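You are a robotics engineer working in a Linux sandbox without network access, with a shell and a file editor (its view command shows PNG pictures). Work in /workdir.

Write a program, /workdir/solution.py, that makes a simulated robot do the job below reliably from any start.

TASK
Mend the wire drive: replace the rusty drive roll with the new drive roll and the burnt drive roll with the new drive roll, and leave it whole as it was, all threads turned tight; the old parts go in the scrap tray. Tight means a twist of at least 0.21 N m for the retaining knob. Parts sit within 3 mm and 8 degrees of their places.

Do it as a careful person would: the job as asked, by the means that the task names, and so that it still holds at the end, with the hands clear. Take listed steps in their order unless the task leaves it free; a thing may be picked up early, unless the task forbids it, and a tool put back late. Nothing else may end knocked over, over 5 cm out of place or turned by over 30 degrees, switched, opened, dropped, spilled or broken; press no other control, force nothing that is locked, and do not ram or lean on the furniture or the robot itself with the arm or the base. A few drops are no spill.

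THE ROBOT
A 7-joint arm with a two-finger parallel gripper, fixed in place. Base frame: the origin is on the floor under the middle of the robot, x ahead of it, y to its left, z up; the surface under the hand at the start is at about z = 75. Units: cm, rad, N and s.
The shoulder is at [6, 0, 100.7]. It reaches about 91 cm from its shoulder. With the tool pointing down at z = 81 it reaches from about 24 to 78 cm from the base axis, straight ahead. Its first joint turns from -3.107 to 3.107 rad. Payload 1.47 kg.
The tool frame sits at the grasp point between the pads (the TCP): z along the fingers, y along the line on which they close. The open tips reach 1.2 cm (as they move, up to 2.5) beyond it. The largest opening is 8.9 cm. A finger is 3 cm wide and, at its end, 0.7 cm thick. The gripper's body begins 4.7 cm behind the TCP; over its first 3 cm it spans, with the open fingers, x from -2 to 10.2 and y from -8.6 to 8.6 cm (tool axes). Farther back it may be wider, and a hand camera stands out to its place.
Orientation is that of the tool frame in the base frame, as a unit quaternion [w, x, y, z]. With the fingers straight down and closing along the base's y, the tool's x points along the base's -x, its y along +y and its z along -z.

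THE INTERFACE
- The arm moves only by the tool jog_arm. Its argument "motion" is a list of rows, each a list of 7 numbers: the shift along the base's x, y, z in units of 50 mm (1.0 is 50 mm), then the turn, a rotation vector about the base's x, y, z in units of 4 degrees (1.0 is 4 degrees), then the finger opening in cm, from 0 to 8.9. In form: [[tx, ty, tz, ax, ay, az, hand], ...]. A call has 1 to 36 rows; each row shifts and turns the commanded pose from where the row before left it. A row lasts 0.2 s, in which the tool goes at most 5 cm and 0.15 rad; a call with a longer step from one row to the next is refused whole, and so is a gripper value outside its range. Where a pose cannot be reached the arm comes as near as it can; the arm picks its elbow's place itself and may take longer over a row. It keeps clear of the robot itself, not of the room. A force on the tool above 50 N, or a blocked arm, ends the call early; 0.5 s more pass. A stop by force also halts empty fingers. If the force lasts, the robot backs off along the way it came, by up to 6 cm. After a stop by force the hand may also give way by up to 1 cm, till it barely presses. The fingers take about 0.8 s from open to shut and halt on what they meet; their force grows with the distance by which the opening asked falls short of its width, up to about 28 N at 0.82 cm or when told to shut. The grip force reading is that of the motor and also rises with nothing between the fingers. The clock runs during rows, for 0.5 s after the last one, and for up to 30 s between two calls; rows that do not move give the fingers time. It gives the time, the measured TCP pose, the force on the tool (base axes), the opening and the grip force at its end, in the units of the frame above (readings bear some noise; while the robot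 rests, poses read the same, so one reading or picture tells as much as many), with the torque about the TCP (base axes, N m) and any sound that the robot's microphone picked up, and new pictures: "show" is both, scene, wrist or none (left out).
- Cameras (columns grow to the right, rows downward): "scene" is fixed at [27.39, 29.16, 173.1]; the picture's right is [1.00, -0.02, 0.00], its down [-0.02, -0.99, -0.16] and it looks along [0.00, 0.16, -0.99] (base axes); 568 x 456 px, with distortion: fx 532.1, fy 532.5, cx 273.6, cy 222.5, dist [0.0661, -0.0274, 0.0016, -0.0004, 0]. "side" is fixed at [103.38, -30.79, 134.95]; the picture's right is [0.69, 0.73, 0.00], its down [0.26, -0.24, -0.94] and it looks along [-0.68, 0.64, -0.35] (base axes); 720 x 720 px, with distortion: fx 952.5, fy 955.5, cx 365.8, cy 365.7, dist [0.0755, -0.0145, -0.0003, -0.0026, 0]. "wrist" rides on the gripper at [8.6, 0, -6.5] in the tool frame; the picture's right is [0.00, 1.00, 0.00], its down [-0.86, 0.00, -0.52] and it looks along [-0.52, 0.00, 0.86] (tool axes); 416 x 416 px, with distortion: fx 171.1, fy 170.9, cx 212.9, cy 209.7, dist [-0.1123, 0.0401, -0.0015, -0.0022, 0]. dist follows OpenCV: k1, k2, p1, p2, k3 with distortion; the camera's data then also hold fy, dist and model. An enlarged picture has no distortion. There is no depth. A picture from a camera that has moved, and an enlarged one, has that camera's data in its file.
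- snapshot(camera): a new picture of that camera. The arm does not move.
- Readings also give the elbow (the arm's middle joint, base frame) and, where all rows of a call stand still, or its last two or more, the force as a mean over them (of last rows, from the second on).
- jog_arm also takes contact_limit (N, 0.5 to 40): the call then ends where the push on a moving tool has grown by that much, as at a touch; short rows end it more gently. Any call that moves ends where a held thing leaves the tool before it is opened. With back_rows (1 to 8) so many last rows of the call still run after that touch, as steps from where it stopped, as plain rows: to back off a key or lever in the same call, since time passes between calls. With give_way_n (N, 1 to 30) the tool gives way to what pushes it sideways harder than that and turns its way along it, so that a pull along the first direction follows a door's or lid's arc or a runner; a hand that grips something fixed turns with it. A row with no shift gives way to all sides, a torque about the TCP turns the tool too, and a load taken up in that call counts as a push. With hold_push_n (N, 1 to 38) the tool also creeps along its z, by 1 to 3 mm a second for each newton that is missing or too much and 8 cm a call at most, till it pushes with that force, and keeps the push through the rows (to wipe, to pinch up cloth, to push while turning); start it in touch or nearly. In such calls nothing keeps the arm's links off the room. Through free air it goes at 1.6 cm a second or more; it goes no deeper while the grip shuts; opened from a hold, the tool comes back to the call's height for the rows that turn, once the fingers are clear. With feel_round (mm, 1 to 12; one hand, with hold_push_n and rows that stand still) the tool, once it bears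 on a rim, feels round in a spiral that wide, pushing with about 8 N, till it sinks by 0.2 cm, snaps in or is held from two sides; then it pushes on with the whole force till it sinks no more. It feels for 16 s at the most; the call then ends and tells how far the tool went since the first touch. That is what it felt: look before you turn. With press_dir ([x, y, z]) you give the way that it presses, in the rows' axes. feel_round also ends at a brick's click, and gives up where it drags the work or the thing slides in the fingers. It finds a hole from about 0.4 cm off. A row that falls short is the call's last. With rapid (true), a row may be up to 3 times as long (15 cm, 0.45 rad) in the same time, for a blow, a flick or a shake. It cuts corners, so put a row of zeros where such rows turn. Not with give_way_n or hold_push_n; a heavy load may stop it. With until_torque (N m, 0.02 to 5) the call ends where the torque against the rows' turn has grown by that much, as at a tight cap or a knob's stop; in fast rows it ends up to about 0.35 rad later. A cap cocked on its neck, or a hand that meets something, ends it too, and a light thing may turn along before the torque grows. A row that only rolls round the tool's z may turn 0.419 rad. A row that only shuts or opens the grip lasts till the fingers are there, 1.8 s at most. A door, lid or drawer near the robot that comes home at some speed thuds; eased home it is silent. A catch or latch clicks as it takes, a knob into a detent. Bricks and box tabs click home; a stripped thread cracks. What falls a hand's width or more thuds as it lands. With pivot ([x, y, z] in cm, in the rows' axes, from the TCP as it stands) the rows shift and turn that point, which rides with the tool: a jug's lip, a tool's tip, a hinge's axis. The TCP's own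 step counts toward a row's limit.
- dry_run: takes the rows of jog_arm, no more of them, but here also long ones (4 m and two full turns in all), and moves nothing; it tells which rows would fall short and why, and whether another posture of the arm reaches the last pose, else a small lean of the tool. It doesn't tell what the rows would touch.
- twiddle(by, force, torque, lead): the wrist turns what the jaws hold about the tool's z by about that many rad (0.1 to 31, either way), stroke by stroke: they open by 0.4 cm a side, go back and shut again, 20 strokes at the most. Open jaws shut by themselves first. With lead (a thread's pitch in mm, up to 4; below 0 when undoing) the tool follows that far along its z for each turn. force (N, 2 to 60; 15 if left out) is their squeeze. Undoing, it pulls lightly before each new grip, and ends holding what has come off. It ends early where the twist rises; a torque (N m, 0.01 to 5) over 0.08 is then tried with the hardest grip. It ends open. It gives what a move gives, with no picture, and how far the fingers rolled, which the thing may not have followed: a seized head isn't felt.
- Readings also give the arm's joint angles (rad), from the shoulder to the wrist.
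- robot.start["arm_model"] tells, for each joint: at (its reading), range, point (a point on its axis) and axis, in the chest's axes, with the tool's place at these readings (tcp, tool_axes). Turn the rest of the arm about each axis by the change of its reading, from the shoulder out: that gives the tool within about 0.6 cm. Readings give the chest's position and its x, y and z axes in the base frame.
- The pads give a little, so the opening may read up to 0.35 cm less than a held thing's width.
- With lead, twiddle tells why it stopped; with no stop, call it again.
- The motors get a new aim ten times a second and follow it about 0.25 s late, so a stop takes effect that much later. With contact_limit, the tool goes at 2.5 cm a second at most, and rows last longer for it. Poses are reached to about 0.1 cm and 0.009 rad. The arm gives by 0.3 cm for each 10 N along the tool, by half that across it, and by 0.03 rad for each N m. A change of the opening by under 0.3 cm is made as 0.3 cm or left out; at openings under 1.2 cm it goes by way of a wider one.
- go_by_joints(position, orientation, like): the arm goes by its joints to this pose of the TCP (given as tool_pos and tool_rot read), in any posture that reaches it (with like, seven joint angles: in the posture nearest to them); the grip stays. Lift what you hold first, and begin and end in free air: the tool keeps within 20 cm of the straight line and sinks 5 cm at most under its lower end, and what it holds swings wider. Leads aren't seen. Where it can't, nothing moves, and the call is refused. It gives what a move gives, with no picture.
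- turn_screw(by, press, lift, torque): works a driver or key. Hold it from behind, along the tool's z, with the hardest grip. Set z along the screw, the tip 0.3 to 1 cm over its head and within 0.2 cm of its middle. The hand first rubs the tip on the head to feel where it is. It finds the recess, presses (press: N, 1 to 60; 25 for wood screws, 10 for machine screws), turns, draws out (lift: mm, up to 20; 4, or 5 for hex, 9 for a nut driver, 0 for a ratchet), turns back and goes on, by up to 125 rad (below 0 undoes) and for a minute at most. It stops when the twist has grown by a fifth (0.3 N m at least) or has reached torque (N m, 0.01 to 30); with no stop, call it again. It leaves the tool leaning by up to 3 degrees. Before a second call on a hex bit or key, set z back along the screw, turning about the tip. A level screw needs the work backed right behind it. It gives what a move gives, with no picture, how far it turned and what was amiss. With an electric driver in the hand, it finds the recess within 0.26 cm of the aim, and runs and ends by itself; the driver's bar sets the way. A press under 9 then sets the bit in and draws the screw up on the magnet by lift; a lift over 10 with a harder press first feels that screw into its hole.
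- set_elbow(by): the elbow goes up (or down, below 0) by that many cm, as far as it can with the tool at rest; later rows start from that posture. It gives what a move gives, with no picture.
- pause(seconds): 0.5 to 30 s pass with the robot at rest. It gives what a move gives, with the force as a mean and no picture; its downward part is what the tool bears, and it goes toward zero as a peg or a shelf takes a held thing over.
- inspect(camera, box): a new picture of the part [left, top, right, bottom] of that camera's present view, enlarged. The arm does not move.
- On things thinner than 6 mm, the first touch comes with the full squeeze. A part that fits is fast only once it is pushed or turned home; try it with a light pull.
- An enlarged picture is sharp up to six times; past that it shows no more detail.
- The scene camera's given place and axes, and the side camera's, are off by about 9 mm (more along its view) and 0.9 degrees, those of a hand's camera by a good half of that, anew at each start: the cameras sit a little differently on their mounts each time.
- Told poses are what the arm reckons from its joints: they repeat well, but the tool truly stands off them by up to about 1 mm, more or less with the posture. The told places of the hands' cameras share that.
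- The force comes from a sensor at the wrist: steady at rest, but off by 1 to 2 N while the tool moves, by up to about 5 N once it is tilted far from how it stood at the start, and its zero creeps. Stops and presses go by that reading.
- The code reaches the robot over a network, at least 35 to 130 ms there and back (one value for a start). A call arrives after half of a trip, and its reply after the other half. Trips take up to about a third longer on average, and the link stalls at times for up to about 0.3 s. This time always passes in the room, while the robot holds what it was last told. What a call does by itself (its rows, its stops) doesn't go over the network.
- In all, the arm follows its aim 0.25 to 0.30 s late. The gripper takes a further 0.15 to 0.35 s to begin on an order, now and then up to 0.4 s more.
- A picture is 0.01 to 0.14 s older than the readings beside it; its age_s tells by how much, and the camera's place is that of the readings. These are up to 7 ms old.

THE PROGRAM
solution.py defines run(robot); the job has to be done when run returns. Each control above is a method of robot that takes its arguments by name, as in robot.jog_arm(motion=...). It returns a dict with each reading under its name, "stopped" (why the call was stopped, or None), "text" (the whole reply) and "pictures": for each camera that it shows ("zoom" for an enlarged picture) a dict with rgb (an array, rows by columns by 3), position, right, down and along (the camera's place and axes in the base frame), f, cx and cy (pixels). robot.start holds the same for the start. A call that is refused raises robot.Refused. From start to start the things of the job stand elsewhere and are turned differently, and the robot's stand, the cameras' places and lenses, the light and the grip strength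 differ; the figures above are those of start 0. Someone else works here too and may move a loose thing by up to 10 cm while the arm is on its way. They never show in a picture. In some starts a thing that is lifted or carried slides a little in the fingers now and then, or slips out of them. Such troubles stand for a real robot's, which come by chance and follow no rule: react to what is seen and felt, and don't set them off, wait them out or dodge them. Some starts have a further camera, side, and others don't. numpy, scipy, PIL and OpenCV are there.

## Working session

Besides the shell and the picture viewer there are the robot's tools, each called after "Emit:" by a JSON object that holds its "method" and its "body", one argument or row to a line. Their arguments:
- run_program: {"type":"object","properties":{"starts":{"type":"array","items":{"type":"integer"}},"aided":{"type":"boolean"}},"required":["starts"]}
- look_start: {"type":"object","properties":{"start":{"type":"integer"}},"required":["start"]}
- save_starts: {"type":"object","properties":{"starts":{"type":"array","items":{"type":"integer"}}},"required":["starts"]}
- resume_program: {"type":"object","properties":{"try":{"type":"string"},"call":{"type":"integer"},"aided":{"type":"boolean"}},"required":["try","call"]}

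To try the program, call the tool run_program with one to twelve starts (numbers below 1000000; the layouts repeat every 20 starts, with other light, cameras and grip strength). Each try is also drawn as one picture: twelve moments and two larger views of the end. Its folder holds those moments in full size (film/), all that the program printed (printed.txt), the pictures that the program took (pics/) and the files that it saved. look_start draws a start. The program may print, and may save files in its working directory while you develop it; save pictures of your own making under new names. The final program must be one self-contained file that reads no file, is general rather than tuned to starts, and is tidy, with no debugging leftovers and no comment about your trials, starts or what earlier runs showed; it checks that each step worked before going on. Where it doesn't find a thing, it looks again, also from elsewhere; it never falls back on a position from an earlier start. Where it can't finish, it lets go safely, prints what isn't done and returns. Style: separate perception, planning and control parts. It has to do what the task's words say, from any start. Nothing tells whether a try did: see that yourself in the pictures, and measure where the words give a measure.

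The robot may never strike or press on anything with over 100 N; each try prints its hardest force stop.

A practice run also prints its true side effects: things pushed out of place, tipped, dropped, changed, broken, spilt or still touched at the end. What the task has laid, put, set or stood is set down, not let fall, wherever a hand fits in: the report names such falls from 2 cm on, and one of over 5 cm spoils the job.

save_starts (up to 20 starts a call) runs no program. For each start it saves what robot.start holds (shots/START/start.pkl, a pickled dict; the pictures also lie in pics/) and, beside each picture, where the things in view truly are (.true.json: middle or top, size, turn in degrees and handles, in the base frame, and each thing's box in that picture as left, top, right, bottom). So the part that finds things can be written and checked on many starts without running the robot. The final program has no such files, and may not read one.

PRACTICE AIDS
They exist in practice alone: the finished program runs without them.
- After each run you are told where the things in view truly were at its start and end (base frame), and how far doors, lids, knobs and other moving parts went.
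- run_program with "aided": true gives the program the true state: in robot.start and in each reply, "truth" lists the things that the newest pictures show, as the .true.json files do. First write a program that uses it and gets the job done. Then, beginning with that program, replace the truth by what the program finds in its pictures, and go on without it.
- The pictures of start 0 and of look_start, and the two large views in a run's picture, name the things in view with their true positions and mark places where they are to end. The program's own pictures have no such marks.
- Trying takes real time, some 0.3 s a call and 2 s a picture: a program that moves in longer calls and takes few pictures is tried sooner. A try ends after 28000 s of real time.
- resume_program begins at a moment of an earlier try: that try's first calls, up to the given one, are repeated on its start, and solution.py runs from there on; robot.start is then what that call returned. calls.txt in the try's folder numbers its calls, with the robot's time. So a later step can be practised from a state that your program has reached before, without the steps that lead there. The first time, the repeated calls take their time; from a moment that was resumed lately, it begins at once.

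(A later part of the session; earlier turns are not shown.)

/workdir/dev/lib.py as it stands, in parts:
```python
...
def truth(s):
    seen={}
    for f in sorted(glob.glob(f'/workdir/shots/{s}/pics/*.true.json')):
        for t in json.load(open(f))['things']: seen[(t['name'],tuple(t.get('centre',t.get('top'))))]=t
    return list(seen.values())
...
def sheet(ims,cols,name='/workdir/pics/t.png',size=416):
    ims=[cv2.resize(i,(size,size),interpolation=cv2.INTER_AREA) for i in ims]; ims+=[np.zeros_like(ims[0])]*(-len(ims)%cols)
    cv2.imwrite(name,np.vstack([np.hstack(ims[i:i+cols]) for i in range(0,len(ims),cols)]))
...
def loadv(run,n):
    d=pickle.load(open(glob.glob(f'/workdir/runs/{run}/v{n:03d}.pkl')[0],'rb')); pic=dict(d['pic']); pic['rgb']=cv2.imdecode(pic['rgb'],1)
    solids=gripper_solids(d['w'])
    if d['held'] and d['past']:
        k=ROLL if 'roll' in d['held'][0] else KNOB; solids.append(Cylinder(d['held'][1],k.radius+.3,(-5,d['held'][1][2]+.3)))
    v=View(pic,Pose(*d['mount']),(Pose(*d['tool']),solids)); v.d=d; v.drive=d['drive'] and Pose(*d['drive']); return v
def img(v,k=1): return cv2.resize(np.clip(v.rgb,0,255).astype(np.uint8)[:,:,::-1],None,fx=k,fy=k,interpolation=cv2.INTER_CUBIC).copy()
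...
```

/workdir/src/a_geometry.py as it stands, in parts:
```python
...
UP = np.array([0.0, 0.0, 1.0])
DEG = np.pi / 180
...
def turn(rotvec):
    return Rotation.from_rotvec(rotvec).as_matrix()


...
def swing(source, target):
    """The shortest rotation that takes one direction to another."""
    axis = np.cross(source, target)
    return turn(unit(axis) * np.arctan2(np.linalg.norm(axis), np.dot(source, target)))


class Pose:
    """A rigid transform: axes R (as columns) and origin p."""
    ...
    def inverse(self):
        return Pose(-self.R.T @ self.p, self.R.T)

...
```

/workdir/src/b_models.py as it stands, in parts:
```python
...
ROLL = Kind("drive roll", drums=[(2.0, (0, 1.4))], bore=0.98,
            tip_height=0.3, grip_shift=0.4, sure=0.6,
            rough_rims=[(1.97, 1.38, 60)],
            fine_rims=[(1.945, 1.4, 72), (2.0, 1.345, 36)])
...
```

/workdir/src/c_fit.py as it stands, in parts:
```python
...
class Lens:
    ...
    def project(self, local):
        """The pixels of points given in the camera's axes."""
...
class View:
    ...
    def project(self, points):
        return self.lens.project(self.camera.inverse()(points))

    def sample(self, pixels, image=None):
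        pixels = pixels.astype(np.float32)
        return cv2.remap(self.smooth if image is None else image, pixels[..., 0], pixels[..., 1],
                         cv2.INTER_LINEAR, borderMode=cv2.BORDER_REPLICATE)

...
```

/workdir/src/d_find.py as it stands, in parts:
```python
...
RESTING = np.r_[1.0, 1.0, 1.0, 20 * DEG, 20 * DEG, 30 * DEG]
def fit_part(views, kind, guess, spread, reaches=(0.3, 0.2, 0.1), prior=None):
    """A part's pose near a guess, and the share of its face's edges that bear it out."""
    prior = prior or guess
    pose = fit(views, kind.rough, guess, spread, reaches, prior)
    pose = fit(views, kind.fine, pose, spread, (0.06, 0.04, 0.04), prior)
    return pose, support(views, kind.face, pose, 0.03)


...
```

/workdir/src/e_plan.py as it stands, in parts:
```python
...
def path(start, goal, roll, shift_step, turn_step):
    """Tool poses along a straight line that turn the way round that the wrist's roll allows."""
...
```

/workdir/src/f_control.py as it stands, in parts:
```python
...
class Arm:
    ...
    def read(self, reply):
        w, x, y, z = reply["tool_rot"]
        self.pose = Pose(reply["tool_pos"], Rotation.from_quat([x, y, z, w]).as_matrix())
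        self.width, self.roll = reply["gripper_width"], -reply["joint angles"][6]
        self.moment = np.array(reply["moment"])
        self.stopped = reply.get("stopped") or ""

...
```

View /workdir/runs/017_start9/film.png

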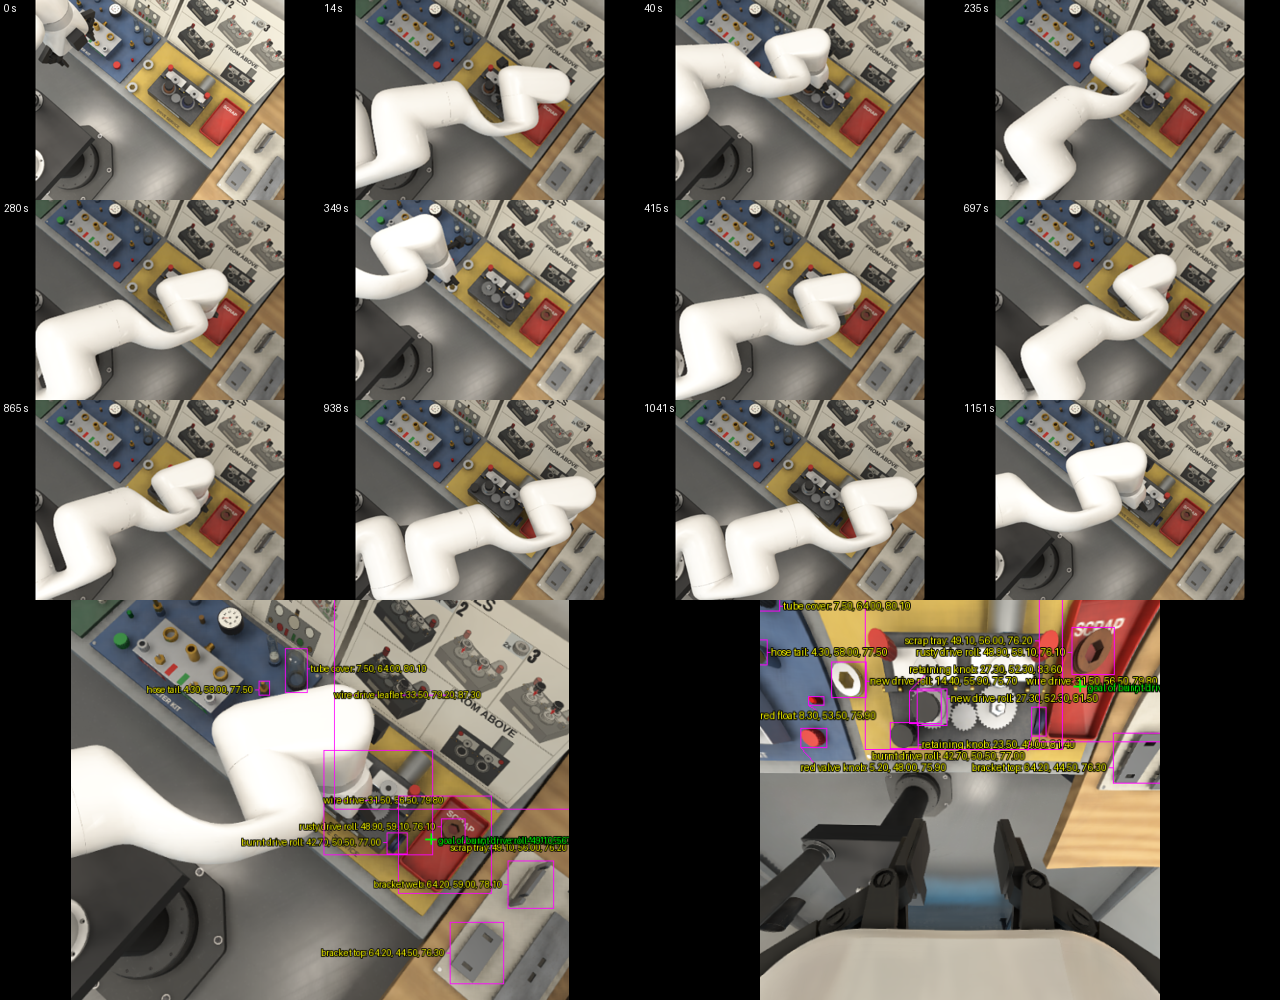

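```bash
cd /workdir && ls runs/017_start10 | grep -v "^v[0-9]" ; awk '$0 ~ /3[67][0-9]\.[0-9]/' runs/017_start10/calls.txt | cut -c1-160 | head -20; echo; awk '$0 ~ /8[67][0-9]\.[0-9]/' runs/017_start9/calls.txt | cut -c1-160 | head -20; cat > dev/t_v.py <<'EOF'
exec(open('/workdir/dev/lib.py').read())
ims=[]
for a in sys.argv[1:]:
    r,n=a.split(':'); ims.append(img(loadv(r,int(n))))
sheet(ims,min(4,len(ims)))
EOF
python3 dev/t_v.py 017_start9:52 017_start9:54 017_start9:55 017_start10:29
```

```text
calls.txt
film
film.png
log.txt
pics
printed.txt
solution.py
85 362.5 s jog_arm
86 369.0 s jog_arm
87 369.1 s inspect
88 372.0 s jog_arm
89 375.1 s jog_arm
90 376.7 s jog_arm
91 378.6 s jog_arm
92 379.8 s jog_arm

173 862.3 s jog_arm
174 865.3 s jog_arm
175 867.4 s jog_arm
176 872.4 s jog_arm
177 874.2 s jog_arm
178 875.7 s jog_arm
179 877.5 s jog_arm
180 879.9 s jog_arm
```

View /workdir/pics/t.png

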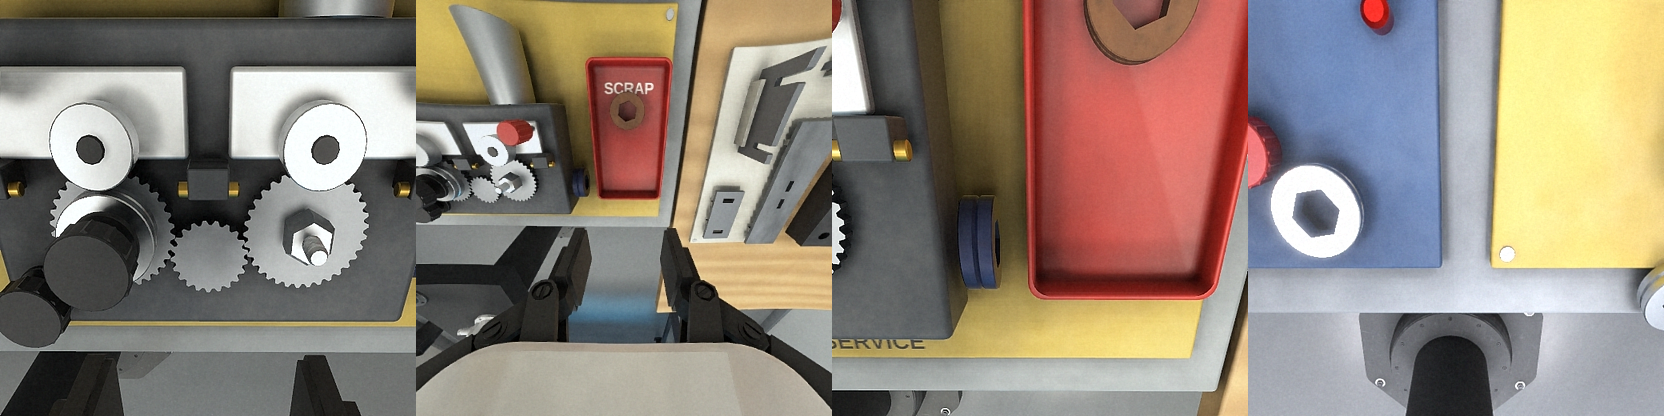

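```bash
cd /workdir && cat > dev/x_lift.py <<'EOF'

def run(robot):
    def jog(rows, **k):
        r = robot.jog_arm(motion=rows, **k); print(r["clock"], r["tool_pos"], r["gripper_width"], r["grip_force"], r["wrist_force"], r["stopped"]); return r
    w = 3.65
    jog([[0, 0, 0, 0, 0, 0, w]] * 2)
    jog([[0, 0, 2.5 / 15, 0, 0, 0, w]] * 3 + [[0, 0, 0, 0, 0, 0, w]] * 3)
    jog([[0, 0, 0.18, 0, 0, 0, w]] * 10 + [[0, 0, 0, 0, 0, 0, w]] * 3)
    jog([[0, 0, 0, 0, 0, 0, w]] * 10)
EOF
cp dev/x_lift.py solution.py
```

```text
(no output)
```

Emit:
{"method": "resume_program", "body": {
  "try": "017_start10",
  "call": 89
}}

```text
start 10: the program ran to its end; ended at 382 s after 4 calls; force stops 0; side effects: none; picture: runs/018_start10/film.png
truly, at the start (base frame, cm): new drive roll middle [13.0, 42.2, 75.3], turned -82.0 degrees; new drive roll middle [1.4, 46.6, 75.7], turned 58.0 degrees; retaining knob middle [17.3, 52.3, 83.6], turned 0.0 degrees; retaining knob middle [25.7, 52.3, 83.6], turned 0.0 degrees; rusty drive roll middle [17.3, 52.3, 81.5], turned 0.0 degrees; burnt drive roll middle [25.7, 52.3, 81.5], turned 0.0 degrees; scrap tray top [39.1, 56.0, 75.4], turned 0.0 degrees; bracket top middle [54.2, 44.5, 76.3], turned 90.0 degrees; scrap tray middle [39.1, 56.0, 76.2], turned 0.0 degrees; bracket foot middle [63.2, 48.5, 76.3], turned 90.0 degrees; bracket web middle [54.2, 59.0, 78.1], turned 90.0 degrees; wire drive middle [21.5, 56.5, 79.8], turned 0.0 degrees
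truly, at the end (base frame, cm): new drive roll middle [13.0, 42.2, 75.3], turned -82.0 degrees; new drive roll middle [1.3, 46.6, 75.7], turned 59.0 degrees; retaining knob middle [29.4, 48.9, 81.4], turned 19.0 degrees; retaining knob middle [25.7, 52.3, 83.6], turned 0.0 degrees; rusty drive roll middle [39.3, 58.9, 76.1], turned -69.0 degrees; burnt drive roll middle [25.7, 52.3, 81.5], turned 0.0 degrees; scrap tray top [39.1, 56.0, 75.4], turned 0.0 degrees; red valve knob middle [-4.8, 48.0, 75.9], turned 0.0 degrees; red float middle [-1.7, 53.5, 75.9], turned 0.0 degrees; hose tail middle [-5.7, 58.0, 77.5], turned 0.0 degrees; tube cover middle [-2.5, 64.0, 80.1], turned 0.0 degrees; flow tube middle [-9.0, 64.8, 79.2], turned 0.0 degrees; flow meter block middle [-20.0, 53.0, 78.3], turned 0.0 degrees; wire drive middle [21.5, 56.5, 79.8], turned 0.0 degrees; pressure gauge middle [-20.0, 64.5, 77.5], turned 0.0 degrees; sintered filter middle [-26.2, 62.0, 75.9], turned 0.0 degrees
376.7 [0.92, 46.33, 77.77] 3.96 18.3 [0.0, -0.6, 0.4] None
378.6 [0.94, 46.34, 80.33] 3.96 18.5 [0.4, -0.4, -1.2] None
379.7 [0.92, 46.31, 83.42] 3.6 0.1 [0.3, -0.6, 0.0] stopped in row 4: the held thing left the tool; the commanded pose is now the measured one
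382.4 [0.94, 46.34, 83.43] 3.6 0.1 [0.4, -0.2, -0.2] None
```

```bash
cd /workdir && cat > dev/t_moved.py <<'EOF'
exec(open('/workdir/dev/lib.py').read())
import re,os
for d in sorted(sum([glob.glob(f'/workdir/runs/{a}_start*') for a in sys.argv[1:]],[])):
    s=int(d.split('start')[1]); T=truth(s%20)
    if not os.path.exists(d+'/log.txt'): continue
    L=open(d+'/log.txt').read().split('\n')
    rolls=[np.array(t['centre']) for t in T if t['name']=='new drive roll']
    num=lambda l:[float(x.lstrip('yt')) for x in l.split('[')[1].split(']')[0].split()]
    found=[num(L[i-2]) for i,l in enumerate(L) if '> pick new' in l and 'fit_roll_at' in L[i-2]]
    off=[round(min([np.linalg.norm(np.array(f[:2])-r[:2]) for r in rolls]+[99]),1) for f in found if f[2]<78]
    tr=np.array([num(l)[:2] for l in L if 'spot_tray' in l and float(l.split(']')[1].split()[0])>0.7 and num(l)[2]<75.3][1:])
    dr=np.array([num(l)[:2] for l in L if 'fit_drive' in l][8:])
    held=['%.1f/%.0f'%(num(l)[0],num(l)[4]) for l in L if 'fit_held' in l]
    print(os.path.basename(d),'rolls off',off,'tray',np.ptp(tr,axis=0).round(1),'drive',np.ptp(dr,axis=0).round(1),' '.join(held))
EOF
python3 dev/t_moved.py 016 017
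```

```text
016_start1 rolls off [np.float64(0.0), np.float64(0.2)] tray [0.2 0.2] drive [0.1 0.1] -0.0/0 0.4/0 0.3/0 0.3/0 0.1/0 0.0/0 -0.0/2 0.4/0 0.4/1 0.4/0 0.0/0 0.0/0
016_start11 rolls off [np.float64(0.2), np.float64(0.2)] tray [0.3 0.1] drive [0.1 0.1] -0.0/1 0.4/0 0.4/0 0.4/0 0.1/2 0.1/0 0.0/0 0.4/0 0.4/1 0.5/0 -0.0/0 0.0/0
016_start17 rolls off [np.float64(0.0)] tray [0.1 0.2] drive [0.1 0.1] 0.0/1 0.4/0 0.4/0 0.4/0 -0.0/0 0.0/0 -0.0/1 0.4/0
016_start2 rolls off [np.float64(0.1), np.float64(0.1)] tray [0.2 0.1] drive [0.1 0.1] -0.0/1 0.3/0 0.4/0 0.4/0 -0.1/0 -0.1/0 -0.0/0 0.4/0 0.3/1 0.3/1 0.0/0 -0.0/0
016_start3 rolls off [np.float64(0.1), np.float64(0.2)] tray [0.1 0.1] drive [0.7 0.4] 0.0/1 0.3/0 0.8/12 0.8/12 0.0/0 -0.0/0 -0.0/1 0.4/0 0.4/0 0.4/1 -0.1/0 -0.1/0
016_start5 rolls off [np.float64(0.1), np.float64(0.1)] tray [0.1 0.2] drive [0.1 0.1] -0.0/0 0.4/1 0.4/0 0.4/0 -0.1/1 -0.0/2 0.0/1 0.3/0 0.5/0 0.4/0 -0.1/0 -0.1/0
017_start10 rolls off [np.float64(0.0), np.float64(6.5), np.float64(0.2)] tray [0.2 0.1] drive [0.1 0.2] -0.0/1 0.4/0 0.4/0 0.4/0 0.0/0 -0.0/0 -0.0/1 0.3/0 0.5/0 0.5/0 0.1/0 0.1/0
017_start12 rolls off [np.float64(0.2), np.float64(0.2), np.float64(0.1)] tray [0.1 0.2] drive [0.1 0.1] 0.0/1 0.4/0 0.9/24 0.9/24 0.5/0 0.5/0 -0.0/0 -0.0/0 -0.0/1 0.4/0 0.3/0 0.2/0 0.0/0 -0.0/0
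017_start13 rolls off [np.float64(0.1), np.float64(0.3)] tray [0.1 0.2] drive [0.1 0.2] -0.1/1 0.4/0 0.4/0 0.4/0 -0.0/0 -0.0/0 -0.1/1 0.4/0 0.9/24 1.0/24 0.4/0 0.4/0 -0.0/0 -0.0/0
017_start15 rolls off [np.float64(0.0), np.float64(0.2)] tray [0.  0.2] drive [0.  0.1] 0.0/0 0.4/0 0.5/0 0.5/0 0.0/0 0.0/0 -0.0/0 0.5/0 -0.8/13 -0.8/13 0.4/0 0.4/0 -0.0/0 -0.0/0
017_start17 rolls off [np.float64(0.1), np.float64(0.3)] tray [0.1 0.2] drive [0.1 0.2] -0.0/1 0.3/0 0.4/1 0.4/1 -0.1/0 -0.1/0 -0.0/1 0.5/0 0.9/24 0.8/24 0.4/0 0.4/0 -0.1/0 -0.1/0
017_start18 rolls off [np.float64(0.2), np.float64(0.1)] tray [0.  0.1] drive [0.1 0.1] 0.0/1 0.5/0 0.5/0 0.5/0 -0.0/0 -0.0/0 -0.0/1 0.4/0 0.4/0 0.5/0 -0.0/0 -0.0/0
017_start19 rolls off [np.float64(0.1), np.float64(0.1)] tray [0.  0.2] drive [0.1 0.1] -0.0/1 0.3/0 0.4/0 0.4/0 0.1/0 0.1/0 0.0/1 0.4/0 -0.9/24 -0.9/24 0.4/0 0.4/0 -0.1/0 -0.1/0
017_start21 rolls off [np.float64(0.1), np.float64(0.1)] tray [0.2 0. ] drive [0.1 0.1] -0.0/1 0.4/0 0.3/0 0.4/0 -0.1/0 -0.1/0 0.0/0 0.4/0 0.5/0 0.5/0 0.1/0 0.0/0
017_start4 rolls off [np.float64(0.0), np.float64(0.1)] tray [0.2 0.1] drive [0.1 0.1] -0.1/2 0.4/0 0.4/0 0.4/0 -0.1/0 -0.1/0 0.0/1 0.4/0 0.5/0 0.4/0 -0.0/0 -0.0/0
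017_start7 rolls off [np.float64(0.1), np.float64(0.2)] tray [0.1 0.2] drive [0.1 0.1] -0.0/1 0.4/0 0.3/0 0.3/0 -0.0/1 -0.1/0 -0.1/1 0.3/0 0.5/0 0.5/0 -0.0/0 -0.0/0
017_start8 rolls off [np.float64(0.2), np.float64(0.2)] tray [0.2 0.1] drive [0.1 0.1] -0.0/1 0.4/0 0.4/0 0.4/0 0.0/1 -0.0/1 -0.0/2 0.3/0 0.4/0 0.4/0 -0.0/0 -0.0/0
017_start9 rolls off [np.float64(0.1)] tray [0.1 0.1] drive [0.1 0. ] -0.0/1 0.4/0 0.3/0 0.3/0 0.1/0 0.1/1 -0.0/0
```

```bash
cd /workdir && n=$(grep -n "fingers met" runs/017_start12/log.txt | head -1 | cut -d: -f1); sed -n "$((n-9)),$((n+3))p" runs/017_start12/log.txt | grep -v "joints allow" | cut -c1-220; grep plan_grasp runs/017_start12/log.txt; python3 dev/t_v.py 017_start12:21 017_start12:26
```

```text
 341.5    arm [29.28 27.77 89.29 y155.1 t18.3] w 4.96 F [-0.1, -0.1, -0.1] Mz -0.03 j7 -1.292 
 348.6    arm [27.21 29.78 81.17 y155.1 t18.3] w 4.96 F [0.2, -0.1, -0.2] Mz -0.01 j7 -1.203 
 348.6    fit_part v26 [25.49 31.37 74.90 y8.9 t18.2] 0.87 0.1s
 351.5    arm [26.74 30.33 79.01 y155.0 t18.3] w 4.96 F [0.0, -0.2, -0.1] Mz -0.01 j7 -1.171 
 354.4    arm [26.52 30.69 77.87 y155.0 t18.2] w 4.96 F [0.1, -0.1, 0.5] Mz -0.02 j7 -1.152 stopped in row 12: the force on the tool changed by as much as was asked; the commanded pose now lies on the r
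the fingers met something beside the drive roll; trying again
 356.2    arm [27.03 30.09 80.19 y155.0 t18.2] w 4.96 F [0.0, 0.0, -0.1] Mz -0.02 j7 -1.192 
 359.5    arm [29.15 28.00 89.34 y155.0 t18.2] w 4.96 F [-0.1, -0.2, 0.0] Mz -0.03 j7 -1.293 
 332.4    plan_grasp v25 yaw 155 pitch 0 room 1.40 0.1s
 377.8    plan_grasp v35 yaw 135 pitch -24 room 2.44 0.2s
 440.7    plan_grasp v44 yaw 5 pitch 0 room 1.60 0.2s
 488.8    plan_grasp v55 yaw 90 pitch 0 room 1.36 0.2s
1002.7    plan_grasp v79 yaw 150 pitch 0 room 1.55 0.3s
1062.5    plan_grasp v90 yaw 355 pitch 0 room 1.29 0.2s
```

View /workdir/pics/t.png

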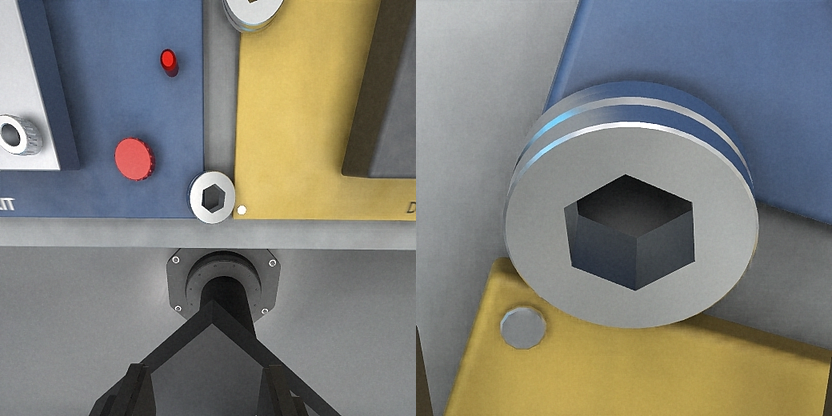

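```bash
cd /workdir && grep -h "come off its" runs/017*/log.txt | awk '{print $9}' | sort | uniq -c; grep -h -A3 "come off its" runs/017_start4/log.txt | cut -c1-250 | head -12; grep -h -B3 -A1 "> line_up retaining" runs/017_start{4,7,8}/log.txt | grep " arm" | awk '{print $9}' | tr '\n' ' '; cat > dev/t_g.py <<'EOF'
exec(open('/workdir/dev/lib.py').read())
v=loadv('017_start12',26); p,_=fit_part([v],ROLL,Pose([25.49,31.37,74.9],swing(UP,-Pose(*v.d['tool']).axis)@turn(UP*8.9*DEG)),RESTING); print(_)
e=p.inverse()(v.camera.p); a=np.arctan2(e[1],e[0])
for z in np.arange(0,1.45,.05): print('%.2f'%z, v.sample(v.project(p([[2*np.cos(a),2*np.sin(a),z]]))[None],v.rgb)[0,0].round().astype(int),end='; ')
EOF
python3 dev/t_g.py
```

```text
      2 2.96
      6 2.99
     14 3.0
      2 3.01
 235.5    arm [27.28 52.26 87.06 y-99.1 t0.4] w 3.0 F [0.2, 0.0, -0.5] Mz 0.01 j7 -2.964 it has come off its thread and is still held
 235.5       text fingers rolled: -12.566 | strokes: 5
 238.5    arm [27.27 52.26 88.26 y-99.1 t0.4] w 3.0 F [0.1, 0.0, -0.5] Mz 0.02 j7 -2.974 
 238.5       text joints allow a turn about the tool's z of: [6.283, -0.175]
--
 811.6    arm [35.73 52.25 87.23 y-119.9 t0.4] w 3.0 F [0.0, 0.1, -0.6] Mz 0.0 j7 -2.782 it has come off its thread and is still held
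 811.6       text fingers rolled: -12.566 | strokes: 5
 814.6    arm [35.67 52.24 88.42 y-119.7 t0.4] w 3.0 F [0.0, 0.2, -0.7] Mz 0.0 j7 -2.789 
 814.6       text joints allow a turn about the tool's z of: [6.283, -0.349]
2.96 2.96 2.96 2.96 2.96 2.96 2.96 2.96 2.96 2.93 2.93 2.93 0.8809523809523809
0.00 [60 72 94]; 0.05 [ 66  81 109]; 0.10 [ 71  91 128]; 0.15 [ 69  91 128]; 0.20 [ 71  92 129]; 0.25 [ 69  92 128]; 0.30 [ 69  93 129]; 0.35 [ 69  92 129]; 0.40 [ 69  91 129]; 0.45 [ 67  90 126]; 0.50 [ 71  94 130]; 0.55 [ 69  86 116]; 0.60 [171 179 192]; 0.65 [177 179 184]; 0.70 [179 180 183]; 0.75 [180 180 184]; 0.80 [179 185 195]; 0.85 [ 65  80 107]; 0.90 [ 77  98 131]; 0.95 [ 72  95 129]; 1.00 [ 71  94 130]; 1.05 [ 74  95 130]; 1.10 [ 75  96 131]; 1.15 [ 75  94 130]; 1.20 [ 76  96 132]; 1.25 [ 79  99 133]; 1.30 [ 71  89 120]; 1.35 [180 187 199]; 1.40 [255 255 255]; 
```

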